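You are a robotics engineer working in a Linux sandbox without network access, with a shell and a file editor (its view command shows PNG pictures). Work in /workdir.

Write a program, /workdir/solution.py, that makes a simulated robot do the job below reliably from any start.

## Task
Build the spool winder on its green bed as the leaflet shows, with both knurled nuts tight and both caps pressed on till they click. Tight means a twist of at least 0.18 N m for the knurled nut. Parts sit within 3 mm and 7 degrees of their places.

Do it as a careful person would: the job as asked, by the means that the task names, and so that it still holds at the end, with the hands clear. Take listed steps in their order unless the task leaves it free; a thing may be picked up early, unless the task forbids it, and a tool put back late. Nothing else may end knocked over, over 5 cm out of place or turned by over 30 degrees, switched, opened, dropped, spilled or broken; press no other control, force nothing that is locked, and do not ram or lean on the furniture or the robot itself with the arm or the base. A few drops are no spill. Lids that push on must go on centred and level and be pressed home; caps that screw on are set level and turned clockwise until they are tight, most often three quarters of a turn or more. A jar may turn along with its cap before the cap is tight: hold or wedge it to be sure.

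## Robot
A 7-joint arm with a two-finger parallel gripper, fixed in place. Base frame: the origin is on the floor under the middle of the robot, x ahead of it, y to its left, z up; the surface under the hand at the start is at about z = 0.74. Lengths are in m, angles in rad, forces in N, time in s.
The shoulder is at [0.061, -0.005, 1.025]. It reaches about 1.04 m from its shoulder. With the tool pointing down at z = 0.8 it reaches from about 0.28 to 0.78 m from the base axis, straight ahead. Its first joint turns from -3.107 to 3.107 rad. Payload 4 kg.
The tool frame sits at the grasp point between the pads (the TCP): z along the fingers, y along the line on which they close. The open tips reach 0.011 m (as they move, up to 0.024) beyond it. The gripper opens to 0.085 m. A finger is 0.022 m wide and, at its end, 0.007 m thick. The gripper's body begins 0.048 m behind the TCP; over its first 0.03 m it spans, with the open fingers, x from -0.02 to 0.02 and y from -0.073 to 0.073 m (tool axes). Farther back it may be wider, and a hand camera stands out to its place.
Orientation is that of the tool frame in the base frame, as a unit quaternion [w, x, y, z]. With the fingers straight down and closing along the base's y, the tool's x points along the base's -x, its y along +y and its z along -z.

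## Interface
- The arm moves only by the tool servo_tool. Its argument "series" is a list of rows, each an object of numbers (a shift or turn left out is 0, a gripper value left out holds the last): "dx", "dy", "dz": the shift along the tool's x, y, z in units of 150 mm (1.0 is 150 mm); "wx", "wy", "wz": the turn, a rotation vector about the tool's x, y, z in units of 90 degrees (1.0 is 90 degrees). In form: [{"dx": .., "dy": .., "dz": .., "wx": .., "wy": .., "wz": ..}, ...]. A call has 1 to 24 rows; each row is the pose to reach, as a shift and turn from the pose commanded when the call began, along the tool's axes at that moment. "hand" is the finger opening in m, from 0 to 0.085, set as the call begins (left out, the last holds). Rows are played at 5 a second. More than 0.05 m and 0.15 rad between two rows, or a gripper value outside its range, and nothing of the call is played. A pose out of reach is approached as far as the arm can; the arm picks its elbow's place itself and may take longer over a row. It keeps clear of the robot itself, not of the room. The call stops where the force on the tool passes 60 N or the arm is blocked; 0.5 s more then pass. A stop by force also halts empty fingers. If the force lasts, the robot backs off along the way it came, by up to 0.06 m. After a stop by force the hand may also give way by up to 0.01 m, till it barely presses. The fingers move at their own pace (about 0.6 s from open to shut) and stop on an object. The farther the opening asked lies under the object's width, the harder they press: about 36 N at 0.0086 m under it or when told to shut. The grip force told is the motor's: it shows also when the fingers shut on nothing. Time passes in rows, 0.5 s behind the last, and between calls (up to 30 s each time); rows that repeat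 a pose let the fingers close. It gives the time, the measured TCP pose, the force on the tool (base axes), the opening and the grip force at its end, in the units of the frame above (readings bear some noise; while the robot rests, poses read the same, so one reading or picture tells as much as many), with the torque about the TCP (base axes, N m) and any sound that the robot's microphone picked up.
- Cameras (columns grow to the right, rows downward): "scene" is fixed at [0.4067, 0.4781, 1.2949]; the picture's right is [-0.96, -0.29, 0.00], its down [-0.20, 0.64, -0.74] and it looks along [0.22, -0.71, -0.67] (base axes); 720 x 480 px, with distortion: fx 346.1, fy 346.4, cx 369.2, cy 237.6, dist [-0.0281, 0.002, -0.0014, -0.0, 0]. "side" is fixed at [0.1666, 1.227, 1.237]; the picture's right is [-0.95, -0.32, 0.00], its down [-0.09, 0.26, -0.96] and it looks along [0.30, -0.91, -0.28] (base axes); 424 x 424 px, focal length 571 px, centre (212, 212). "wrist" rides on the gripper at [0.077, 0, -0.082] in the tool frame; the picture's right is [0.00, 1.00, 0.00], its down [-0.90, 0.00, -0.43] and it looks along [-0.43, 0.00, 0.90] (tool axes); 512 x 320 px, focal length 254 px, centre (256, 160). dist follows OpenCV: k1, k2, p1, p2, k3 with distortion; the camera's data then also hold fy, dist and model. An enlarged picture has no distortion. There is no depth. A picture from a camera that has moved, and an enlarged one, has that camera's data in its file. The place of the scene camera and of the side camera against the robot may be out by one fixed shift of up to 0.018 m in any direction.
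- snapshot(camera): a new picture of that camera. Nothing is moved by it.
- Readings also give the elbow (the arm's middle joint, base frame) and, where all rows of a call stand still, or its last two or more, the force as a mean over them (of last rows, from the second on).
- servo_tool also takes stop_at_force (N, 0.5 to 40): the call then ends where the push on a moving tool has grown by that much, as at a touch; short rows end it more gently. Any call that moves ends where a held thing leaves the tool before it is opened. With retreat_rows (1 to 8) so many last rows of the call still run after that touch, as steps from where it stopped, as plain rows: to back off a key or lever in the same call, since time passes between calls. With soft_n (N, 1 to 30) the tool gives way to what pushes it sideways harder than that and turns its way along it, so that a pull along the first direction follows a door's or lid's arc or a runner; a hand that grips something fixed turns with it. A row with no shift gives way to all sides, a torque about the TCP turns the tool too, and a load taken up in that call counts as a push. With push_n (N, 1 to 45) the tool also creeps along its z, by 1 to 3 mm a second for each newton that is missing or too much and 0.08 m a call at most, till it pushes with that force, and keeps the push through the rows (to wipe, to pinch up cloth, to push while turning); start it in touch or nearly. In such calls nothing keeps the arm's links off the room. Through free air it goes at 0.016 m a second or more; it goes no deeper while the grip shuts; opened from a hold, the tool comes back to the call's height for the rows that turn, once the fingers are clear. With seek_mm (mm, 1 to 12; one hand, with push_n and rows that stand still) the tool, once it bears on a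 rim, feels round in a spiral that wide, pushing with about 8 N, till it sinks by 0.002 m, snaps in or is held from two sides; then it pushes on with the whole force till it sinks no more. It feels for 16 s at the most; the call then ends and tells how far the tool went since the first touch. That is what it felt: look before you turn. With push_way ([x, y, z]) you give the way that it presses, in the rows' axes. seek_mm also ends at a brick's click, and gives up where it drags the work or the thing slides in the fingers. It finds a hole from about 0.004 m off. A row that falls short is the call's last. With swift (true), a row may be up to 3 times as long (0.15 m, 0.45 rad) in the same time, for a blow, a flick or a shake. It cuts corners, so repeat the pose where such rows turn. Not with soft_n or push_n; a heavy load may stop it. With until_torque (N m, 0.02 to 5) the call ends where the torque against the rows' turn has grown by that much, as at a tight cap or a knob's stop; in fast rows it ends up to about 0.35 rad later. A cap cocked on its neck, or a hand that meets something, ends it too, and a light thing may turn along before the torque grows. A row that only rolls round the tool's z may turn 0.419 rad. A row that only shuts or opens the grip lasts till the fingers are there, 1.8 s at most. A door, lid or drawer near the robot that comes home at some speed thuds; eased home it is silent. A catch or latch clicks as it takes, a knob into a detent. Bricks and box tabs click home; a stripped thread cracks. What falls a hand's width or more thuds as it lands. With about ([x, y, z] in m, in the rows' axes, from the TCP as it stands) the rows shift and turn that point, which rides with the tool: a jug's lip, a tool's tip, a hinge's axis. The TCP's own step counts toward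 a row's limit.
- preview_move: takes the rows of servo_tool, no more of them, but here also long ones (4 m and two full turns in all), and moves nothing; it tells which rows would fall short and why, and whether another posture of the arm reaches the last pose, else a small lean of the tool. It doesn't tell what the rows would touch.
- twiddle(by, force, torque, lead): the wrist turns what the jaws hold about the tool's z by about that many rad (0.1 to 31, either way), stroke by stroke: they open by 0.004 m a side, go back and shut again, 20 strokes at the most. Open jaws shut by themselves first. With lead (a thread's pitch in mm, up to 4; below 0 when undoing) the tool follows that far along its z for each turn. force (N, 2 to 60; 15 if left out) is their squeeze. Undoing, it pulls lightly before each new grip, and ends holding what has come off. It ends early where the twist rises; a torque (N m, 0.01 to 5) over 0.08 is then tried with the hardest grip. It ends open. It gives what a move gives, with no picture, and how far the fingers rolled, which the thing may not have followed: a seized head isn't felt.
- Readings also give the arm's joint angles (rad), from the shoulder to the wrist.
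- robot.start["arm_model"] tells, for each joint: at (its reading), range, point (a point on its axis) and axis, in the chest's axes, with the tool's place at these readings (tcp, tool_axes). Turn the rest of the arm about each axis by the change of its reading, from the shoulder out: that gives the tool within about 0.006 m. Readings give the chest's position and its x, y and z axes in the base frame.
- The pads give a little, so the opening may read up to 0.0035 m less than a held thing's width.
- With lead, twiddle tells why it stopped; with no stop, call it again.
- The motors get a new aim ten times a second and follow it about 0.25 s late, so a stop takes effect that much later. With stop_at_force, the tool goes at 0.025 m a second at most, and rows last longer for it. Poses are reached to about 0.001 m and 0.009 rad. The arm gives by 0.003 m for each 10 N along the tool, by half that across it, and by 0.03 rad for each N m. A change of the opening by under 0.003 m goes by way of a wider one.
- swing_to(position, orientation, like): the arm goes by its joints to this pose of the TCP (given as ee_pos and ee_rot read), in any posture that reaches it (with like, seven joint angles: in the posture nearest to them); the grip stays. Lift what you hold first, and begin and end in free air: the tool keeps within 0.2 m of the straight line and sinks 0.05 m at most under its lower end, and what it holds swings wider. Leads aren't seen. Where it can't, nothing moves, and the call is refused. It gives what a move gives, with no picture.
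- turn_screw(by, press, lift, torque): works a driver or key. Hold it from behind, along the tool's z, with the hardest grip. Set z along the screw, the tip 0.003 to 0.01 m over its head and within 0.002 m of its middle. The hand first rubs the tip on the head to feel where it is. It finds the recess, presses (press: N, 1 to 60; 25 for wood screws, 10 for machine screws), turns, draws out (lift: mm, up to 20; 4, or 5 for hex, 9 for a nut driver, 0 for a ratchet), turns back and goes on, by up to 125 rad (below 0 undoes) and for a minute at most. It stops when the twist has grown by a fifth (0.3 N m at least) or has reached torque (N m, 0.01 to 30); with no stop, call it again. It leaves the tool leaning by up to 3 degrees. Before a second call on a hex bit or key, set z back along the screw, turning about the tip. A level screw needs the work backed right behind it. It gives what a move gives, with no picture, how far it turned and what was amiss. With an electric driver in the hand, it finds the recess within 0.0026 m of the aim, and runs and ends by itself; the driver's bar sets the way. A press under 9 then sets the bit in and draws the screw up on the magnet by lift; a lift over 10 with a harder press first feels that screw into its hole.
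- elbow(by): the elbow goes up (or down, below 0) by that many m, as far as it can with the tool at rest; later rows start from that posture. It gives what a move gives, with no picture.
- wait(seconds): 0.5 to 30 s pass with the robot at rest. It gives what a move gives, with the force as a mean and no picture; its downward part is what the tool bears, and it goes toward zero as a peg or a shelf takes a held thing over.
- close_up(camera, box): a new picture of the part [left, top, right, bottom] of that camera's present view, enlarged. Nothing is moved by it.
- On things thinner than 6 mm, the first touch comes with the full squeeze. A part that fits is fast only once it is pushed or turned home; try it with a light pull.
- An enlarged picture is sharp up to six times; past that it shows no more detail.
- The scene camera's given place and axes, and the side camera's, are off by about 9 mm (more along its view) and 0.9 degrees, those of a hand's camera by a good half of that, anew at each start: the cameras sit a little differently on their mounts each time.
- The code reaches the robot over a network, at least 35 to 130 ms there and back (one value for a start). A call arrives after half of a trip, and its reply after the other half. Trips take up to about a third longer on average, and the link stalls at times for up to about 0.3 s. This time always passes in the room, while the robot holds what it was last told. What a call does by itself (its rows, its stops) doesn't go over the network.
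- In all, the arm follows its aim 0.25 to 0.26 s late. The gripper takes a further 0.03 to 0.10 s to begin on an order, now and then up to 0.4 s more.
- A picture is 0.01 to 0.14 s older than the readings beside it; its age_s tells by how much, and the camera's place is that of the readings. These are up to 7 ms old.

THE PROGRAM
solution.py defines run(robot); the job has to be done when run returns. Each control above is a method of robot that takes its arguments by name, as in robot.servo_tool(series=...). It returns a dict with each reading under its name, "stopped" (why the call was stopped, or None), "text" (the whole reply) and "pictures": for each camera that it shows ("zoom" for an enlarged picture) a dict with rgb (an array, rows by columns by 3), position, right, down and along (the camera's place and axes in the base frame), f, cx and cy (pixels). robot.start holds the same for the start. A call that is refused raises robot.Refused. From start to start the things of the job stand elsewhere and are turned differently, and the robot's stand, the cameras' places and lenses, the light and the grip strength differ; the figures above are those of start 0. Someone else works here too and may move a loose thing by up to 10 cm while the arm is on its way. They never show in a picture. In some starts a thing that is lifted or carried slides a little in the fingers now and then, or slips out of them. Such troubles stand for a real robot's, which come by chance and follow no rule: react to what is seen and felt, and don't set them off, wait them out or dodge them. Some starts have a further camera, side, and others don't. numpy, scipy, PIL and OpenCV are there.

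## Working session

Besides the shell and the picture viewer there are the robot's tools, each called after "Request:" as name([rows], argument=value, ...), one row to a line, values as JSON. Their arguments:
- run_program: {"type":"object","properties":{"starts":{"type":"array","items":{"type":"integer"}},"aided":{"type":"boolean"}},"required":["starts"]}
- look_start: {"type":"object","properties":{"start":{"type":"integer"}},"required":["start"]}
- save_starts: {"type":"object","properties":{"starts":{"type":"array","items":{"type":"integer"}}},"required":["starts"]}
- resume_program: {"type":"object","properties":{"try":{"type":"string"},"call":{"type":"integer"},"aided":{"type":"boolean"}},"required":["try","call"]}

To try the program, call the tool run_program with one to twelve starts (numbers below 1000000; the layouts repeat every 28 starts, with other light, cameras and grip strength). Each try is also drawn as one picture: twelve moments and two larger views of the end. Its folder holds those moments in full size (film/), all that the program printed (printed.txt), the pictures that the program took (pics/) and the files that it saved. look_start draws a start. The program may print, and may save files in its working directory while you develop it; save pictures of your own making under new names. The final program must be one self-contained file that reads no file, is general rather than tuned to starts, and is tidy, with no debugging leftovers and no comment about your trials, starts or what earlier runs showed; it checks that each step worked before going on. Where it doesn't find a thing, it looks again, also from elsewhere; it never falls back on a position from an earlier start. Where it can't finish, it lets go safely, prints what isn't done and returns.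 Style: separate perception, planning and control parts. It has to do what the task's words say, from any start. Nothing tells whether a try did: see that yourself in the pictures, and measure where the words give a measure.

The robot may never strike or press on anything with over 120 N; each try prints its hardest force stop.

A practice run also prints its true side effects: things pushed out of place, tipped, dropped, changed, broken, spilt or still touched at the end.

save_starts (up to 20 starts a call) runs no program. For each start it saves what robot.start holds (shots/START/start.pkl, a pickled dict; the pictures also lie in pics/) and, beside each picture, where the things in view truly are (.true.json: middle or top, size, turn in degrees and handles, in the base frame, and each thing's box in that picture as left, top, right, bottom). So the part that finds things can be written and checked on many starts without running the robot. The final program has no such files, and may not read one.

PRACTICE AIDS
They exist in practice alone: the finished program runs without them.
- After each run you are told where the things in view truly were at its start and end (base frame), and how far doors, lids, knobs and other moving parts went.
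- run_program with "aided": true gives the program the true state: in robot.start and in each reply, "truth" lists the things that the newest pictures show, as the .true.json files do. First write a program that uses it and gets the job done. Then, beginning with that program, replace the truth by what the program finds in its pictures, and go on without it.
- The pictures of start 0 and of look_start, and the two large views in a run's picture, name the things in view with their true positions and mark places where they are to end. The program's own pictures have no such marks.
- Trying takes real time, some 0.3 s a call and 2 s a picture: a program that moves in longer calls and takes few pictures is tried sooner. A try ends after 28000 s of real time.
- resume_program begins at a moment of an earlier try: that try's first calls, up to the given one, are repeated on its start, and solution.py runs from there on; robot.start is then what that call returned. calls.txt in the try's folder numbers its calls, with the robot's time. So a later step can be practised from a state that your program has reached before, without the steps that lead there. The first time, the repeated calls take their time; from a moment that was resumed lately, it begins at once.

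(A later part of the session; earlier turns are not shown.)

```bash
cd /workdir; cat src/40_planning.py
```

```text
# ---------------------------------------------------------------------------
# Planning: reach, clearance, routes and grasps
# ---------------------------------------------------------------------------

TOOL_DOWN = np.diag([-1.0, 1.0, -1.0])


def tool_axes(heading, tilt=0.0):
    """Fingers down, turned about the vertical, then tilted about their closing line toward the camera."""
    return about_z(heading) @ TOOL_DOWN @ turn([0, tilt, 0])


def heading_of(pose):
    return float(np.arctan2(-pose.R[0, 1], pose.R[1, 1]))


@lru_cache(maxsize=None)
def hand_balls(opening_mm):
    """Balls (x, y, z, radius in the tool's frame) that cover the hand and wrist."""
    opening = opening_mm * MM
    span = 0.061 + 0.12 * opening
    fingers = finger_boxes(opening)
    groups = [(box_surface(*box, 0.0056), 0.0) for box in fingers[:4]]
    groups += [(box_surface(*box, 0.011), 0.002) for box in fingers[4:]]
    groups += [(box_surface(*box, 0.015), 0.006) for box in (
        ((-0.016, -span, -0.095), (0.016, span, -0.054)), ((-0.058, -0.015, -0.116), (-0.038, 0.015, -0.080)),
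        ((0.066, -0.018, -0.113), (0.100, 0.018, -0.082)), ((0.060, -0.043, -0.158), (0.085, 0.043, -0.137)))]
    groups += [(np.outer(np.linspace(0.125, 0.27, 7), -UP), 0.046), (np.outer([0.31], -UP), 0.062)]
    return np.concatenate([np.c_[points, np.full(len(points), radius)] for points, radius in groups])


class Reach:
    """Which tool poses the arm takes with its elbow up, its joints clear of the stops and no two axes in line."""

    ROLL_LIMIT = 2.8

    def __init__(self, start):
        model = start["arm_model"]
        chest = Pose(start["chest position"], np.array(start["chest axes"]).T)
        points = chest(model["point"])
        self.shoulder, elbow, wrist = points[1], points[3], points[5]
        self.upper, self.fore = np.linalg.norm(elbow - self.shoulder), np.linalg.norm(wrist - elbow)
        self.hand = np.linalg.norm(chest(model["tcp"]) - wrist)
        self.fold_limit, self.bend_limit = model["range"][3][1], model["range"][5][1]

    def wrist(self, pose):
        return pose.p - self.hand * pose.R[:, 2]

    def bearing(self, point):
        return float(np.arctan2(*(point - self.shoulder)[1::-1]))

    def posture(self, pose):
        """The joint angles that reach a pose with the elbow up."""
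        x, y, z = self.wrist(pose) - self.shoulder
        cosine = (x * x + y * y + z * z - self.upper ** 2 - self.fore ** 2) / (2 * self.upper * self.fore)
        fold, bearing = math.acos(min(1, max(-1, cosine))), math.atan2(y, x)
        lean = math.atan2(math.hypot(x, y), z) - math.atan2(self.fore * math.sin(fold), self.upper + self.fore * math.cos(fold))
        hand = (about_z(bearing) @ turn([0, lean + fold, 0])).T @ pose.R
        return [bearing, lean, 0.0, fold, -math.atan2(hand[1, 2], hand[0, 2]), math.acos(min(1, max(-1, hand[2, 2]))),
                math.atan2(hand[2, 1], hand[2, 0])]

    def roll(self, pose):
        """The last joint's angle; it is 0 with the camera on the far side."""
        return self.posture(pose)[6]

    def allows(self, pose, spare=0.008):
        if np.linalg.norm(self.wrist(pose) - self.shoulder) > self.upper + self.fore - spare:
            return False
        _, lean, _, fold, twist, bend, roll = self.posture(pose)
        return (lean > 0.1 + 8 * spare and fold < self.fold_limit - 0.1 - 10 * spare and abs(twist) < 1.9 - 25 * spare
                and 0.15 + 10 * spare < bend < self.bend_limit - 10 * spare and abs(roll) < self.ROLL_LIMIT - 25 * spare)

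    def between(self, a, b, shares):
        """Poses from a to b; the tool turns the way that keeps the last joint off its stops."""
        first, last = heading_of(a), heading_of(b)
        sweep = (self.roll(b) - self.roll(a) + self.bearing(self.wrist(b)) - self.bearing(self.wrist(a)))
        sweep = last - first + 2 * np.pi * np.round((sweep - last + first) / (2 * np.pi))
        lean_a, lean_b = about_z(-first) @ a.R, about_z(-last) @ b.R
        change = rotvec(lean_b @ lean_a.T)
        return [Pose(a.p + s * (b.p - a.p), about_z(first + s * sweep) @ turn(s * change) @ lean_a) for s in shares]

    def steps(self, a, b, stride, twist):
        """The number of steps from a to b, of at most that stride and twist."""
        poses = self.between(a, b, np.linspace(0, 1, 5))
        angle = sum(np.linalg.norm(rotvec(q.R @ p.R.T)) for p, q in zip(poses, poses[1:]))
        return max(1, int(np.ceil(max(np.linalg.norm(b.p - a.p) / stride, angle / twist))))


def blocks_of(shape, pose):
    """Upright rounded boxes (x, y, yaw, half length, half width, rounding, top) that cover a shape."""
    blocks = []
    for solid in shape.solids:
        if solid.hole:
            continue
        x, y, top = pose([*solid.at, solid.top])
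        half = np.abs(solid.rim).max(0)
        if pose.lean > 0.1:
            corners = pose(solid.corners)
            (x, y), (length, width), degrees = cv2.minAreaRect(corners[:, :2].astype(np.float32))
            blocks.append((x, y, np.radians(degrees), length / 2, width / 2, 0, corners[:, 2].max()))
        elif solid.round or len(solid.rim) > 30 and abs(half[0] - half[1]) < 2 * MM:
            waist = solid.radius * (1 + solid.taper) / 2
            blocks.append((x, y, 0, 0, 0, max(waist, solid.radius * solid.taper), top))
            if solid.taper < 1:
                blocks.append((x, y, 0, 0, 0, solid.radius, top - (solid.top - solid.foot) / 2))
        else:
            blocks.append((x, y, pose.yaw, *half, 0, top))
    return blocks


class Space:
    """The room as the planner knows it: blocks for the kit, a distance field for the rest."""

    CRUISE = TABLE + np.array([0.09, 0.125, 0.165, 0.21])

    def __init__(self, reach, scene, *without):
        self.reach, self.surroundings = reach, scene.surroundings
        self.hub = scene.middle - [0.1, 0, 0]
        self.blocks = np.array([block for thing in scene.things(*without) for block in blocks_of(*thing)])

    def clearance(self, balls, pose):
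        """The least gap between those balls, carried by the tool, and anything but the table."""
        points, radii = pose(balls[:, :3]), balls[:, 3]
        gap = min(0.05, (self.surroundings.distance(points) - radii).min())
        lowest = (points[:, 2] - radii).min()
        reachable = np.linalg.norm(self.blocks[:, :2] - pose.p[:2], axis=1) - self.blocks[:, 3:6].sum(1) < 0.18
        blocks = self.blocks[reachable & (self.blocks[:, 6] > lowest - gap)]
        if len(blocks):
            low = points[:, 2] - radii < blocks[:, 6].max() + gap
            points, radii = points[low], radii[low]
            x, y, yaw, length, width, rounding, top = blocks.T[:, :, None]
            dx, dy, above = points[:, 0] - x, points[:, 1] - y, points[:, 2] - top
            along = np.abs(dx * np.cos(yaw) + dy * np.sin(yaw)) - length
            across = np.abs(dy * np.cos(yaw) - dx * np.sin(yaw)) - width
            aside = np.hypot(np.maximum(along, 0), np.maximum(across, 0)) - rounding
            aside = aside + np.minimum(np.maximum(along, across), 0)
            apart = np.where((aside > 0) & (above > 0), np.hypot(aside, above), np.maximum(aside, above))
            gap = min(gap, (apart - radii).min())
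        return float(gap if lowest >= TABLE else min(gap, 0.0))

    def line_clearance(self, balls, a, b, stride=0.012):
        count = self.reach.steps(a, b, stride, 0.15)
        poses = self.reach.between(a, b, np.linspace(0, 1, count + 1))
        if not all(self.reach.allows(pose, 0.002) for pose in poses[1:]):
            return -1.0
        return min(self.clearance(balls, pose) for pose in poses)

    def route(self, balls, start, goal):
        """Waypoints from start to goal, over the tops of loose parts and if need be by way of the hub."""
        wanted = min(0.015, self.clearance(balls, start) - 0.002, self.clearance(balls, goal) - 0.002)

        def raised(pose, height):
            lack = max(0, height - (pose(balls[:, :3])[:, 2] - balls[:, 3]).min())
            inward = unit(level(self.reach.shoulder - pose.p))
            lifts = (pose.shifted(lack * (UP + slant * inward)) for slant in (0, 0.15, 0.3, -0.3, 0.6, -0.6, 1, -1))
            return next((lifted for lifted in lifts if self.reach.allows(lifted, 0.004)), pose)

        def at_hub(pose, height):
            roll = np.clip(self.reach.roll(pose), -2.4, 2.4)
            return raised(Pose(self.hub, tool_axes(self.reach.bearing(self.hub) + np.pi + roll)), height)

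        options = [[]] if np.linalg.norm(level(goal.p - start.p)) < 0.03 else []
        options += [[raised(start, z), raised(goal, z)] for z in self.CRUISE]
        options += [[raised(start, z), at_hub(start, z), at_hub(goal, z), raised(goal, z)] for z in self.CRUISE]
        best, best_gap = None, -np.inf
        for via in options:
            gap, path = np.inf, [start, *via, goal]
            for a, b in zip(path, path[1:]):
                gap = min(gap, self.line_clearance(balls, a, b, 0.02))
                if gap <= best_gap:
                    break
            if gap > best_gap:
                best, best_gap = path[1:], gap
            if gap >= wanted:
                break
        return best if best_gap > min(0.0, wanted) else None


@dataclass(eq=False)
class Hold:
    """A part in the fingers; its poses are in the tool's frame."""

    kind: Kind
    grip: Grip
    pose: Pose
    seen: Pose = None            # the pose that pictures of the hand gave for it at first

    @property
    def tilt(self):
        return np.degrees(np.pi - self.pose.lean)

    @property
    def balls(self):
        skin = self.pose(self.kind.shape.skin)
        return np.c_[skin, np.zeros(len(skin))]

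    @property
    def secure(self):
        """Whether the part's middle plane lies well within the pads."""
        heights = np.arange(self.grip.span[0] + 0.5, self.grip.span[1])
        x, _, z = self.pose(MM * (np.outer(heights, UP) + [self.grip.x, 0, 0])).T
        depth = tip_reach(self.grip.width * MM) - z
        return np.sum((np.abs(x) < 0.0092) & (depth > 0.001) & (depth < 0.035)) >= 3

    def fouls(self, opening, tool=Pose()):
        """Whether the hand, moved by `tool` from where it holds the part, would touch it."""
        balls = hand_balls(round(opening / MM))
        points = (self.pose.inverse() @ tool)(balls[:, :3])
        return any(solid.contains(points, -balls[:, 3] - MM).any() for solid in self.kind.shape.solids if not solid.hole)

    def setting_down(self):
        """The part's pose on a floor at the origin, with the hand clear of the floor.

        It stands if it can; else it leans, toward -x, so that it will rock upright; else it lies.
        """
        kind, balls = self.kind, hand_balls(round(self.grip.released / MM))
        fingers = unit(level(self.pose.R[2] + 1e-3 * self.pose.R[0]))
        on_side = np.array([-UP, -np.cross(UP, fingers), -fingers])
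        tilt = np.radians(self.tilt)
        for lean in [*np.linspace(0, kind.steady, 0 if kind.topples else 4), np.pi / 2, tilt]:
            axes = turn([0, np.pi / 2 - lean, 0]) @ on_side
            pose = Pose(-level(axes @ kind.shape.middle) - (kind.shape.hull @ axes[2]).min() * UP, axes)
            if abs(tilt - lean) < 1 and ((pose @ self.pose.inverse())(balls[:, :3])[:, 2] - balls[:, 3]).min() > 0.5 * MM:
                break
        return pose


@dataclass(eq=False)
class Grasp:
    """The tool's pose for taking a part, the pose before it, and the hold that will come of it."""

    tool: Pose
    hover: Pose
    hold: Hold
    sway: np.ndarray             # the tool's lean along its closing line, to which the pads will turn the part

    def unlike(self, other):
        return np.linalg.norm(rotvec(other.tool.R.T @ self.tool.R))


@dataclass(eq=False)
class Place:
    """The poses in which a part may be put down, and from how high it is lowered straight into them."""

    poses: list
    rise: float
    most_tilt: float = 180.0
    roll: float = 0.0            # the last joint's best angle there
    makeshifts: tuple = ()       # poses that will do till the part is taken afresh


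ANY_YAW = np.radians(np.arange(0, 360, 10))


def meshing_yaw(gear, spot, neighbour):
    """A yaw at which a gear at `spot` has its teeth in its neighbour's gaps."""
    line = np.arctan2(*(spot - neighbour.pose.p)[1::-1])
    return line + np.pi + (np.pi - neighbour.kind.teeth * (neighbour.pose.yaw - line)) / gear.teeth


def place_of(seat, scene):
    kind = seat.kind
    spot = scene.bed(np.array([seat.x, seat.y, BED_TOP + seat.z]) * MM)
    gears = [part for part in scene.built if part.kind.teeth]
    first = meshing_yaw(kind, spot, gears[-1]) if kind.teeth and gears else scene.bed.yaw
    yaws = first + 2 * np.pi * np.arange(kind.symmetry) / kind.symmetry if kind.symmetry else ANY_YAW
    return Place([Pose(spot, about_z(yaw)) for yaw in yaws], (seat.entry - seat.z + 4) * MM, kind.most_tilt,
                 2.4 if seat.fastening == "screw" else 0.0,
                 tuple(Pose(spot, about_z(yaw)) for yaw in ANY_YAW if kind.topples))


def plan_release(space, hold, place):
    """The cost and the pose of the best way to put a held part in a place; no pose if there is none."""
    best = (np.inf, None)
    if place is None or hold.tilt > place.most_tilt + 5:
        return best
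    balls, to_tool = hand_balls(round(hold.grip.released / MM)), hold.pose.inverse()
    options = [(extra + (30 if place.roll else 3) * abs(space.reach.roll(goal @ to_tool) - place.roll), goal)
               for extra, goals in ((0, place.poses), (70, place.makeshifts)) for goal in goals]
    for cost, goal in sorted(options, key=lambda option: option[0]):
        tool = goal @ to_tool
        above = tool.shifted((place.rise + 0.005) * UP)
        if cost < best[0] and space.reach.allows(tool) and space.reach.allows(above):
            gap = space.line_clearance(balls, above, tool, 0.02)
            cost += 60 * max(0, 1 - gap / 0.006) ** 2
            if gap > 0.0005 and cost < best[0]:
                best = (cost, goal)
    return best


def plan_parking(space, hold):
    """A pose on the bare table near the hub where a held part can be left and taken afresh, or None.

    A part that cannot be stood up is laid crosswise, with room for the hand to come at it from its top end.
    """
    pose = hold.setting_down()
    corners, lying = pose(hold.kind.shape.hull), pose.lean > 1
    patch = box_surface((*corners.min(0)[:2], 0.004), (*corners.max(0)[:2], 0.005), 0.01)
    balls = np.c_[patch, np.zeros(len(patch))]
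    yaws = np.radians([90, -90, 65, -65, 115, -115]) if lying else ANY_YAW
    next_tool = Pose([-0.015, 0, 0.025], tool_axes(np.pi, np.radians(52 * lying)))
    spots = space.hub + box_surface((-0.1, -0.3, 0), (0.2, 0.3, 1e-6), 0.02)[::2]
    spots = spots[np.argsort(np.linalg.norm(spots - space.hub, axis=1))]

    def suits(frame, room):
        return (space.surroundings.is_bare(frame(patch)) and space.clearance(balls, frame) > room
                and all(space.reach.allows((frame @ next_tool).shifted(height * UP)) for height in (0, 0.07))
                and (not lying or room < 0.01 or space.clearance(hand_balls(45), frame @ next_tool) > 0.005))

    for room in (0.035, 0.02, 0.008):
        for spot in spots:
            if space.clearance(np.array([[0, 0, 0.004, 0]]), Pose(spot)) > room:
                frames = [Pose(spot, about_z(yaw)) for yaw in yaws]
                goal = plan_release(space, hold, Place([frame @ pose for frame in frames if suits(frame, room)], 0.03))[1]
                if goal is not None:
                    return goal
    return None


def pad_spot(opening, tilt):
    """The point of the tool that is level with the lowest finger corner, under the middle of the grip."""
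    lean, half, height = abs(tilt), 0.011, 0.007
    along_tip = min(height / max(np.tan(lean), 1e-9), 2 * half / np.cos(lean) - height * np.tan(lean))
    inward = (along_tip - height * np.tan(lean)) / 2
    corner = np.array([-half, 0, tip_reach(opening)])
    return (corner + inward * np.array([np.cos(lean), 0, np.sin(lean)])) * [1 if tilt >= 0 else -1, 1, 1]


def closing_lines(part, grip):
    """The directions, none of them steep, in which the pads may close on a part, each with its cost."""
    axis = part.pose.R[:, 2]
    first = part.pose.R[:, 0] if grip.closing else unit(np.cross(UP, axis) + [0, 1e-6, 0])
    angles = [angle + side for angle in grip.closing for side in (0, 180)] or range(0, 360, 15)
    lines = [(turn(axis * np.radians(angle)) @ first, 0) for angle in angles]
    if len(grip.closing) == 1 and abs(lines[0][0][2]) > 0.1:
        lines += [(turn(unit(np.cross(line, level(line))) * min(abs(np.arcsin(line[2])), np.radians(most))) @ line, 2 * most)
                  for line, _ in lines for most in (12, 24, 36)]
    return [(line, cost + 100 * abs(line[2])) for line, cost in lines if abs(line[2]) < 0.55]


def grasps_of(part):
    """Each way to take a part, with a cost that grows as the tool leans or is off the part's middle."""
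    kind = part.kind
    tilts = (0, 8, -8, 16, -16, 24, -24, 32, -32, 40, 48) + (() if part.upright else (-40, -48, 52, 56))
    for rank, grip in enumerate(kind.grips):
        touch = part.pose(np.array([grip.x, 0, np.mean(grip.span)]) * MM)
        usual = np.mean(grip.span) - grip.floor
        depths = (usual,) + (2.5,) * (grip.floor < 0) if part.upright else (9, 6.5, 5, 3.5, 2.5)
        sways = (0, 3, -3, 6, -6) if part.upright and len(grip.closing) == 1 else (0,)
        for (line, cost), depth, tilt, offset, sway in product(closing_lines(part, grip), depths, tilts,
                                                               (0, 4, -4, 8, -8), sways):
            cost += abs(tilt) + 5 * abs(sway) + 25 * rank + 0.8 * offset ** 2 + 5 * (depths[0] - depth)
            yield cost, partial(grasp_of, part, grip, touch, line, depth * MM, np.radians(tilt), offset * MM, sway)


def grasp_of(part, grip, touch, line, depth, tilt, offset, sway):
    """The grasp that closes along a line on the point `touch`, with the finger tips that much deeper."""
    down = unit(line * line[2] - UP)
    across = np.cross(line, down)
    axes = np.stack([across, line, down], 1) @ turn([0, tilt, 0])
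    spot = touch + depth * down
    square = Pose(spot + offset * across - axes @ pad_spot(grip.width * MM, tilt), axes)
    aside = -np.radians(sway) * across
    tool = square.leaned(aside, spot)
    rise = unit(UP - tool.R[:, 2])
    hover = tool.shifted(rise / rise[2] * max(0.07, part.hull[:, 2].max() - spot[2] + 0.03))
    return Grasp(tool, hover, Hold(part.kind, grip, square.inverse() @ part.pose), aside)


def parking_cost(hold):
    """The cost of going by way of the table; it grows with the lean in which the part is left, most if it will topple."""
    kind, lean = hold.kind, hold.setting_down().lean
    will_topple = (kind.topples or lean > kind.steady + 0.01) and abs(lean - np.pi / 2) > 0.01
    return (200 if kind.stand else 60) + 200 * lean + 300 * will_topple


def plan_grasp(space, part, place, habit=None, failed=()):
    """The best grasp of a part that is bound for a place, or None. The space is without the part.

    It keeps to the grasp `habit` where that costs little, and away from those that `failed`.
    """
    reach, best = space.reach, (np.inf, None)
    for cost, make in sorted(grasps_of(part), key=lambda option: option[0]):
        if cost >= best[0]:
            break
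        grasp = make()
        hold, opening = grasp.hold, grasp.hold.grip.approach
        cost += 2 * abs(reach.roll(grasp.tool)) + sum(40 * (grasp.unlike(other) < 0.5) for other in failed)
        cost += 0 if habit is None else min(20, 40 * grasp.unlike(habit))
        if (cost >= best[0] or not hold.secure
                or not all(map(reach.allows, (grasp.tool, grasp.hover, grasp.tool.shifted(0.025 * UP))))):
            continue
        if place is None or hold.tilt > place.most_tilt + 5:
            cost, detour = cost + parking_cost(hold), 0
        else:
            detour = parking_cost(hold)
        balls = hand_balls(round(opening / MM))
        gap = space.clearance(balls, grasp.tool) if cost < best[0] else 0
        way_in = (grasp.tool.inverse() @ grasp.hover).p
        if (gap <= 0.001 or cost + 100 * max(0, 1 - gap / 0.007) ** 2 >= best[0]
                or any(hold.fouls(opening, Pose(share * way_in)) for share in (0, 0.1, 0.2, 0.35, 0.5))
                or hold.fouls(hold.grip.width * MM + 0.007)):
            continue
        gap = min(gap, space.line_clearance(balls, grasp.hover, grasp.tool))
        cost += 100 * max(0, 1 - gap / 0.007) ** 2
        if gap > 0.001 and cost < best[0]:
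            cost += min(detour, plan_release(space, hold, place)[0])
            if cost < best[0]:
                best = (cost, grasp)
    return best[1]
```

```bash
cd /workdir; cat src/50_arm.py src/55_scout.py
```

```text
# ---------------------------------------------------------------------------
# Control: the arm, the hand and its camera
# ---------------------------------------------------------------------------

class Trouble(Exception):
    """A step did not work out."""


class Arm:
    """Moves the tool to poses in the base frame and keeps the newest readings."""

    def __init__(self, robot):
        self.robot = robot
        self.reach = Reach(robot.start)
        self.sounds = []
        self.note(robot.start)
        self.aim = self.tool
        self.hold = None
        self.mount, self.tint = Pose(), None
        self.camera_on_tool = self.tool.inverse() @ View(robot.start["pictures"]["wrist"], Pose()).given
        self.lens = robot.start["pictures"]["wrist"]

    def note(self, reply):
        w, x, y, z = reply["ee_rot"]
        self.reply = reply
        self.tool = Pose(reply["ee_pos"], Rotation.from_quat([x, y, z, w]).as_matrix())
        self.opening = float(np.clip(reply["grip_width"], 0, 0.085))
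        self.force, self.twist = np.array(reply["ft_force"]), reply["moment"][2]
        self.sounds += [word for line in reply["text"].splitlines() if line.startswith("heard:")
                        for word in re.findall("[a-z]+", line)[1:]]
        dev_reply(reply)  # DEV

    def said(self, words):
        return words in self.reply["text"]

    def call(self, control, **arguments):
        try:
            return getattr(self.robot, control)(**arguments)
        except self.robot.Refused as refusal:
            raise Trouble(f"the robot refused {control}: {refusal}") from refusal

    def run(self, control, **arguments):
        """Call a control that moves the tool by itself."""
        self.note(self.call(control, **arguments))
        self.aim = self.tool

    def play(self, poses, **options):
        """Pass through those poses; False if the robot stopped on the way."""
        for first in range(0, len(poses), 24):
            chunk, back = poses[first:first + 24], self.aim.inverse()
            steps = [back @ pose for pose in chunk]
            series = [dict(zip(("dx", "dy", "dz", "wx", "wy", "wz"),
                               np.r_[step.p / 0.15, rotvec(step.R) / (np.pi / 2)].tolist())) for step in steps]
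            self.note(self.call("servo_tool", series=series, **options))
            self.aim = chunk[-1]
            if self.reply["stopped"] and "row's line" in self.reply["stopped"]:
                line = unit(chunk[-1].p - back.inverse().p)
                nearest = min(chunk, key=lambda pose: np.linalg.norm(pose.p - self.tool.p))
                self.aim = nearest.shifted(line * np.dot(self.tool.p - nearest.p, line))
            elif (self.reply["stopped"] or "push_n" in options or "soft_n" in options
                  or self.said("now the measured") or self.said("out of reach")):
                self.aim = self.tool
            if self.reply["stopped"] or self.said("out of reach"):
                return False
        return True

    def move(self, *waypoints, **options):
        """Go through the waypoints in straight lines, easing into and out of each. Wide turns are made in stages."""
        poses = [self.aim]
        for goal in waypoints:
            count = self.reach.steps(poses[-1], goal, 0.02, 0.09)
            shares = np.arange(1, count + 1) / count
            poses += self.reach.between(poses[-1], goal, shares ** 2 * (3 - 2 * shares))
        poses.append(waypoints[-1])
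        turning = np.cumsum([np.abs(rotvec(a.R.T @ b.R)) @ [3, 3, 1] for a, b in zip(poses, poses[1:])])
        stages = turning // (turning[-1] / max(1, np.ceil(turning[-1] / 1.8)) + 1e-3)
        for _, stage in groupby(zip(stages, poses[1:]), key=lambda row: row[0]):
            if not self.play([pose for _, pose in stage], **options):
                return False
            if turning[-1] > 0.3:
                self.raise_elbow()
        return True

    def raise_elbow(self):
        """Bring the elbow back up if the tool's turning has swung it out to one side."""
        aside = about_z(self.reach.bearing(self.reach.wrist(self.tool)))[:, 1]
        if abs(aside @ (self.reply["elbow"] - self.reach.shoulder)) > 0.075:
            dev('  elbow', aside @ (self.reply["elbow"] - self.reach.shoulder), np.array(self.reply['joint angles']))  # DEV
            self.note(self.call("elbow", by=0.3))

    @property
    def balls(self):
        balls = hand_balls(round(self.opening / MM))
        return balls if self.hold is None else np.r_[balls, self.hold.balls]

    @property
    def load(self):
        """The pose of the part in the hand."""
        return self.tool @ self.hold.pose

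    @property
    def holds(self):
        return self.hold is not None and abs(self.opening / MM + 1 - self.hold.grip.width) < 4.5

    def check_grip(self):
        if self.hold is not None and not self.holds:
            raise Trouble("it is not in the fingers")

    def can_travel(self, space, goal):
        return space.route(self.balls, self.aim, goal) is not None

    def travel(self, space, goal):
        """Go to a pose by a clear way."""
        path = space.route(self.balls, self.aim, goal)
        if path is None:
            raise Trouble("there is no clear way")
        arrived = self.move(*path)
        self.check_grip()
        if arrived and np.linalg.norm(self.tool.p - goal.p) > 2 * MM:
            self.aim = self.tool
            arrived = self.move(goal)
        if not arrived or np.linalg.norm(self.tool.p - goal.p) > 5 * MM:
            raise Trouble("the arm was stopped on its way")

    def feel(self, shift, force, stride=0.004, **options):
        """Shift the tool slowly; False if it met that force on the way."""
        count = max(1, int(np.ceil(np.linalg.norm(shift) / stride)))
        return self.play([self.aim.shifted(shift * k / count) for k in range(1, count + 1)],
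                         stop_at_force=force, **options)

    def settle(self, goal, point=(0, 0, 0)):
        """Take out what the arm's tracking leaves between a point of the tool and its goal."""
        for _ in range(3):
            miss = goal(point) - self.tool(point)
            if np.linalg.norm(miss[:2]) < 0.6 * MM and abs(miss[2]) < 1.5 * MM:
                break
            corrected = self.aim.shifted(miss)
            self.play([corrected.shifted(2 * MM * UP), corrected])

    def ease(self):
        """Give way to a push or pull along the vertical."""
        load = np.sign(self.force[2]) * np.clip(abs(self.force[2]) - 2, 0, 30)
        self.play([self.aim.shifted(0.3 * MM * load * UP)] * 2)

    def grip(self, opening):
        self.play([self.aim] * 4, hand=float(np.clip(opening, 0, 0.085)))

    def swing(self, goal):
        """Go to a pose by the joints, into the posture with the elbow up."""
        x, y, z, w = Rotation.from_matrix(goal.R).as_quat().tolist()
        self.run("swing_to", position=goal.p.tolist(), orientation=[w, x, y, z],
                 like=[float(angle) for angle in self.reach.posture(goal)])

    def looking_pose(self, point, axes, distance):
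        """The tool's pose with those axes that has the point in the clear part of the picture."""
        camera = self.camera_on_tool
        return Pose(point - axes @ camera(distance * unit(np.array([0, -0.15, 1]))), axes)

    def overlook(self, point, distance):
        """A pose within reach for looking down on a point as steeply as can be, or None."""
        poses = (self.looking_pose(point, tool_axes(np.pi, np.radians(tilt)), distance) for tilt in (20, 12, 5, -2, -9))
        return next(filter(self.reach.allows, poses), None)

    def look(self, points=None, margin=0.0):
        """A picture from the hand, enlarged to show those points and a margin round them."""
        size = np.array(self.lens["rgb"].shape[1::-1])
        centre, half = size / 2, size / 2
        if points is not None:
            local = (self.tool @ self.camera_on_tool @ self.mount).inverse()(points)
            depth = np.maximum(local[:, 2:], 0.02)
            pixels = local[:, :2] / depth * self.lens["f"] + [self.lens["cx"], self.lens["cy"]]
            low, high = np.clip(pixels.min(0), 0, size), np.clip(pixels.max(0), 0, size)
            needed = (high - low) / 2 + margin * self.lens["f"] / depth.mean()
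            half = np.array([8, 5]) * np.clip(np.ceil((needed / [8, 5]).max()), 6, size[1] // 10)
            centre = np.clip((low + high) / 2, half, size - half)
        box = np.r_[np.round(centre) - half, np.round(centre) + half].astype(int).tolist()
        picture = self.call("close_up", camera="wrist", box=box)["pictures"]["zoom"]
        view = View(picture, self.mount, opening=self.opening, tint=self.tint)
        self.tool = view.tool = view.given @ self.camera_on_tool.inverse()
        return view


# ---------------------------------------------------------------------------
# Control: looking about
# ---------------------------------------------------------------------------

class Scout:
    """Carries the camera about to find the bed and the parts, and keeps the scene up to date."""

    LOOKOUTS = [np.array([x, y, 0]) for y in (0, -0.15, 0.15, -0.29, 0.29) for x in (0.04, 0.21, -0.13)]

    def __init__(self, arm):
        self.arm, self.scene = arm, None

    @property
    def space(self):
        return Space(self.arm.reach, self.scene)

    def find_bed(self):
        """Find the bed, and by its pins the camera's true seat on the hand."""
        arm = self.arm
        sideways = np.clip(arm.tool.p[1], -0.12, 0.12) - arm.tool.p[1]
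        arm.feel(np.array([0, np.clip(sideways, -0.06, 0.06), 0]), 15, 0.005)
        spots = [np.array([x, y, TABLE]) for y in (0, 0.15, -0.12) for x in (0.55, 0.45)]
        arm.swing(arm.overlook(spots[0], 0.41) or arm.tool)
        arm.grip(0.085)
        for spot in spots:
            for distance in (0.41, 0.36, 0.36):
                arm.move(arm.overlook(spot, distance) or arm.aim)
                view = arm.look()
                arm.tint = view.tint = commonest_colour(view)
                middle, bed = find_green(view)
                dev_view('bed', view, BED if bed else None, bed)  # DEV
                if bed is not None and self.study_bed(bed):
                    return
                if middle is None:
                    break
                spot = middle - [0.04, 0, 0]
        raise Trouble("the bed was not found")

    def study_bed(self, bed):
        arm, views = self.arm, []
        middle = bed(BED_MIDDLE)
        for heading, tilts in ((90, [0]), (180, [20]), (270, [0]), (180, [-10, 0, 10])):
            poses = [arm.looking_pose(middle + 0.02 * UP, tool_axes(*np.radians([heading, tilt])), 0.28)
                     for tilt in tilts]
            for pose in list(filter(arm.reach.allows, poses))[:1]:
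                arm.move(pose)
                for ends in ((-0.065, 0.06), (0.055, 0.178)):
                    views.append(arm.look(bed([[x, y, 0.014] for x in ends for y in (-0.036, 0.086)]), 0.004))
        for side in (-0.15, 0.15):
            arm.move(arm.overlook(middle + [-0.055, side, 0], 0.3) or arm.aim)
            views.append(arm.look(bed(BED.hull)))
        mount, bed, share = max((calibrate(views, bed.turned(end, middle)) for end in (0, np.pi)),
                                key=lambda fit: fit[2])
        dev('mount', dev_pose(mount), 'bed', dev_pose(bed), '%.2f' % share, len(views))  # DEV
        if share > 0.5:
            arm.mount, self.scene = mount, Scene(Pose([*bed.p[:2], TABLE], bed.R))
        return share > 0.5

    def lookout(self, offset, distance=0.36, known_free=False):
        """A pose for looking down at about that offset from the bed's middle, or None if there is no room."""
        poses = (self.arm.overlook(self.scene.middle + offset * [share, 1, 1], distance) for share in (1, 0.75, 0.5))
        return next((pose for pose in poses if pose is not None
                     and (known_free or self.space.clearance(hand_balls(85), pose) > 0.01)), None)

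    def survey(self):
        """Look the table over from the bed outward, going only where earlier pictures have shown room."""
        for offset in self.LOOKOUTS:
            pose = self.lookout(offset, known_free=offset[1] == 0)
            if pose is not None:
                self.arm.move(pose)
                self.scan()
            else: dev('skip', offset)  # DEV

    def scan(self):
        """Take a wide picture, and an enlarged one of each thing in it that may be a part still lacking."""
        arm, scene = self.arm, self.scene
        wide, examined = self.overview(), []
        for hint in sight_parts(wide, list(filter(scene.lacks, KINDS)), scene.unexplained(wide)):
            fresh = all(np.linalg.norm(level(hint.middle - spot)) > 0.015 for spot in examined)
            if hint.score > 0.3 and fresh and scene.lacks(hint.kind):
                examined.append(hint.middle)
                close = arm.look(hint.hull, 0.018)
                part = identify(close, hint.middle, scene.unexplained(close))
                dev_identified(close, hint, part)  # DEV
                if part is not None and scene.lacks(part.kind):
                    scene.add(part)

    def overview(self):
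        """Take a wide picture, and note the free space that it shows and the parts that it shows to be gone."""
        wide = self.arm.look()
        dev_view('scan', wide, tint=wide.tint)  # DEV
        self.scene.surroundings.carve(wide)
        self.scene.forget_missing(wide)
        return wide

    def find(self, kind, near):
        """A loose part of that kind, or None. One that has gone missing is sought, first round the place `near`."""
        arm, scene, studied = self.arm, self.scene, []
        offsets = sorted(self.LOOKOUTS, key=lambda offset: np.linalg.norm(level(scene.middle + offset - near)))
        rounds = [(offset, 0.36) for offset in offsets] + [(offset - [0.05, 0.04, 0], 0.28) for offset in offsets]
        for count, (offset, distance) in enumerate(rounds):
            if not scene.lacks(kind) or count >= 4 and any(part.kind is kind for part in scene.loose):
                break
            pose = self.lookout(offset, distance)
            if pose is not None and arm.can_travel(self.space, pose):
                arm.travel(self.space, pose)
                arm.grip(0.085)
                self.seek_fallen(self.overview(), near, studied)
        return next((part for part in scene.loose if part.kind is kind), None)

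    def seek_fallen(self, wide, near, studied):
        """Study the patches in a wide picture that may be lacking parts, but for those `studied` twice already."""
        scene = self.scene
        for kind in filter(scene.lacks, KINDS):
            lines = [wide.on_plane(pixel, TABLE + np.arange(4, 90, 2.0)[:, None] * MM)
                     for pixel in scene.stray_patches(wide, kind)]
            for line in sorted(lines, key=lambda line: np.linalg.norm(line[8] - near))[:2]:
                repeats = sum(other is kind and np.linalg.norm(spot - line[8]) < 0.03 for other, spot in studied)
                if repeats < 2 and scene.lacks(kind):
                    studied.append((kind, line[8]))
                    part = self.study(kind, line, 1.0 * repeats)
                    if part is not None:
                        scene.add(part)

    def vantages(self, spot, distance, first_heading):
        """Up to three poses for looking at a spot from sides as unlike as can be."""
        arm, space, chosen = self.arm, self.space, []
        poses = [arm.looking_pose(spot, tool_axes(first_heading + np.radians(heading), np.radians(tilt)), distance)
                 for tilt in (-12, 0, 15, 30, 45) for heading in range(0, 360, 30)]
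        sides = [(pose, unit(pose(arm.camera_on_tool.p) - spot)) for pose in poses
                 if arm.reach.allows(pose) and space.clearance(arm.balls, pose) > 0.015]
        while sides and len(chosen) < 3:
            taken = [side for _, side in chosen] or [UP]
            chosen.append(max(sides, key=lambda option: min(angle_between(option[1], side) for side in taken)))
        return sorted((pose for pose, _ in chosen), key=arm.reach.roll)

    def study(self, kind, line, first_heading):
        """The part of that kind that lies somewhere on a line of sight, or None."""
        arm, scene, size, views = self.arm, self.scene, kind.shape.size, []
        for pose in self.vantages(line[8], 0.21 + size / 3, first_heading):
            if arm.can_travel(self.space, pose):
                arm.travel(self.space, pose)
                views.append(arm.look(line[:30], 0.7 * size))
        if len(views) < 2:
            return None
        part = Study(kind, views, scene, line).solve()
        if part.upright and kind.detail:
            part.pose = yaw_by_detail(kind, views[0], part.pose)
        dev_studied(arm, part, views, line, scene)  # DEV
        return part if part.score > 0.45 else None

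    def measure(self, part, reach, yaw_doubt):
        """Fit a loose part anew in an enlarged picture, which is returned; None if the part is not there."""
        view = self.arm.look(part.hull, reach + 0.003)
        pose, share = fit_standing(part.kind, view, part.pose, reach, yaw_doubt if part.upright else 0,
                                   self.scene.hider(part))
        dev_measured('measure', view, part, pose, share, Part(part.kind, pose).paint_share(view))  # DEV
        if not Part(part.kind, pose).shows_in(view, share):
            return None
        part.pose = pose
        return view

    def find_seated(self, kind, goal):
        """The part that an enlarged picture shows on a seat, or None."""
        view = self.arm.look(goal(kind.shape.hull), 0.008)
        pose, share = fit_seated(kind, view, goal, self.scene.hider())
        part = Part(kind, pose)
        dev_measured('seated', view, Part(kind, goal), pose, share, part.paint_share(view))  # DEV
        return part if part.shows_in(view, share) else None
```

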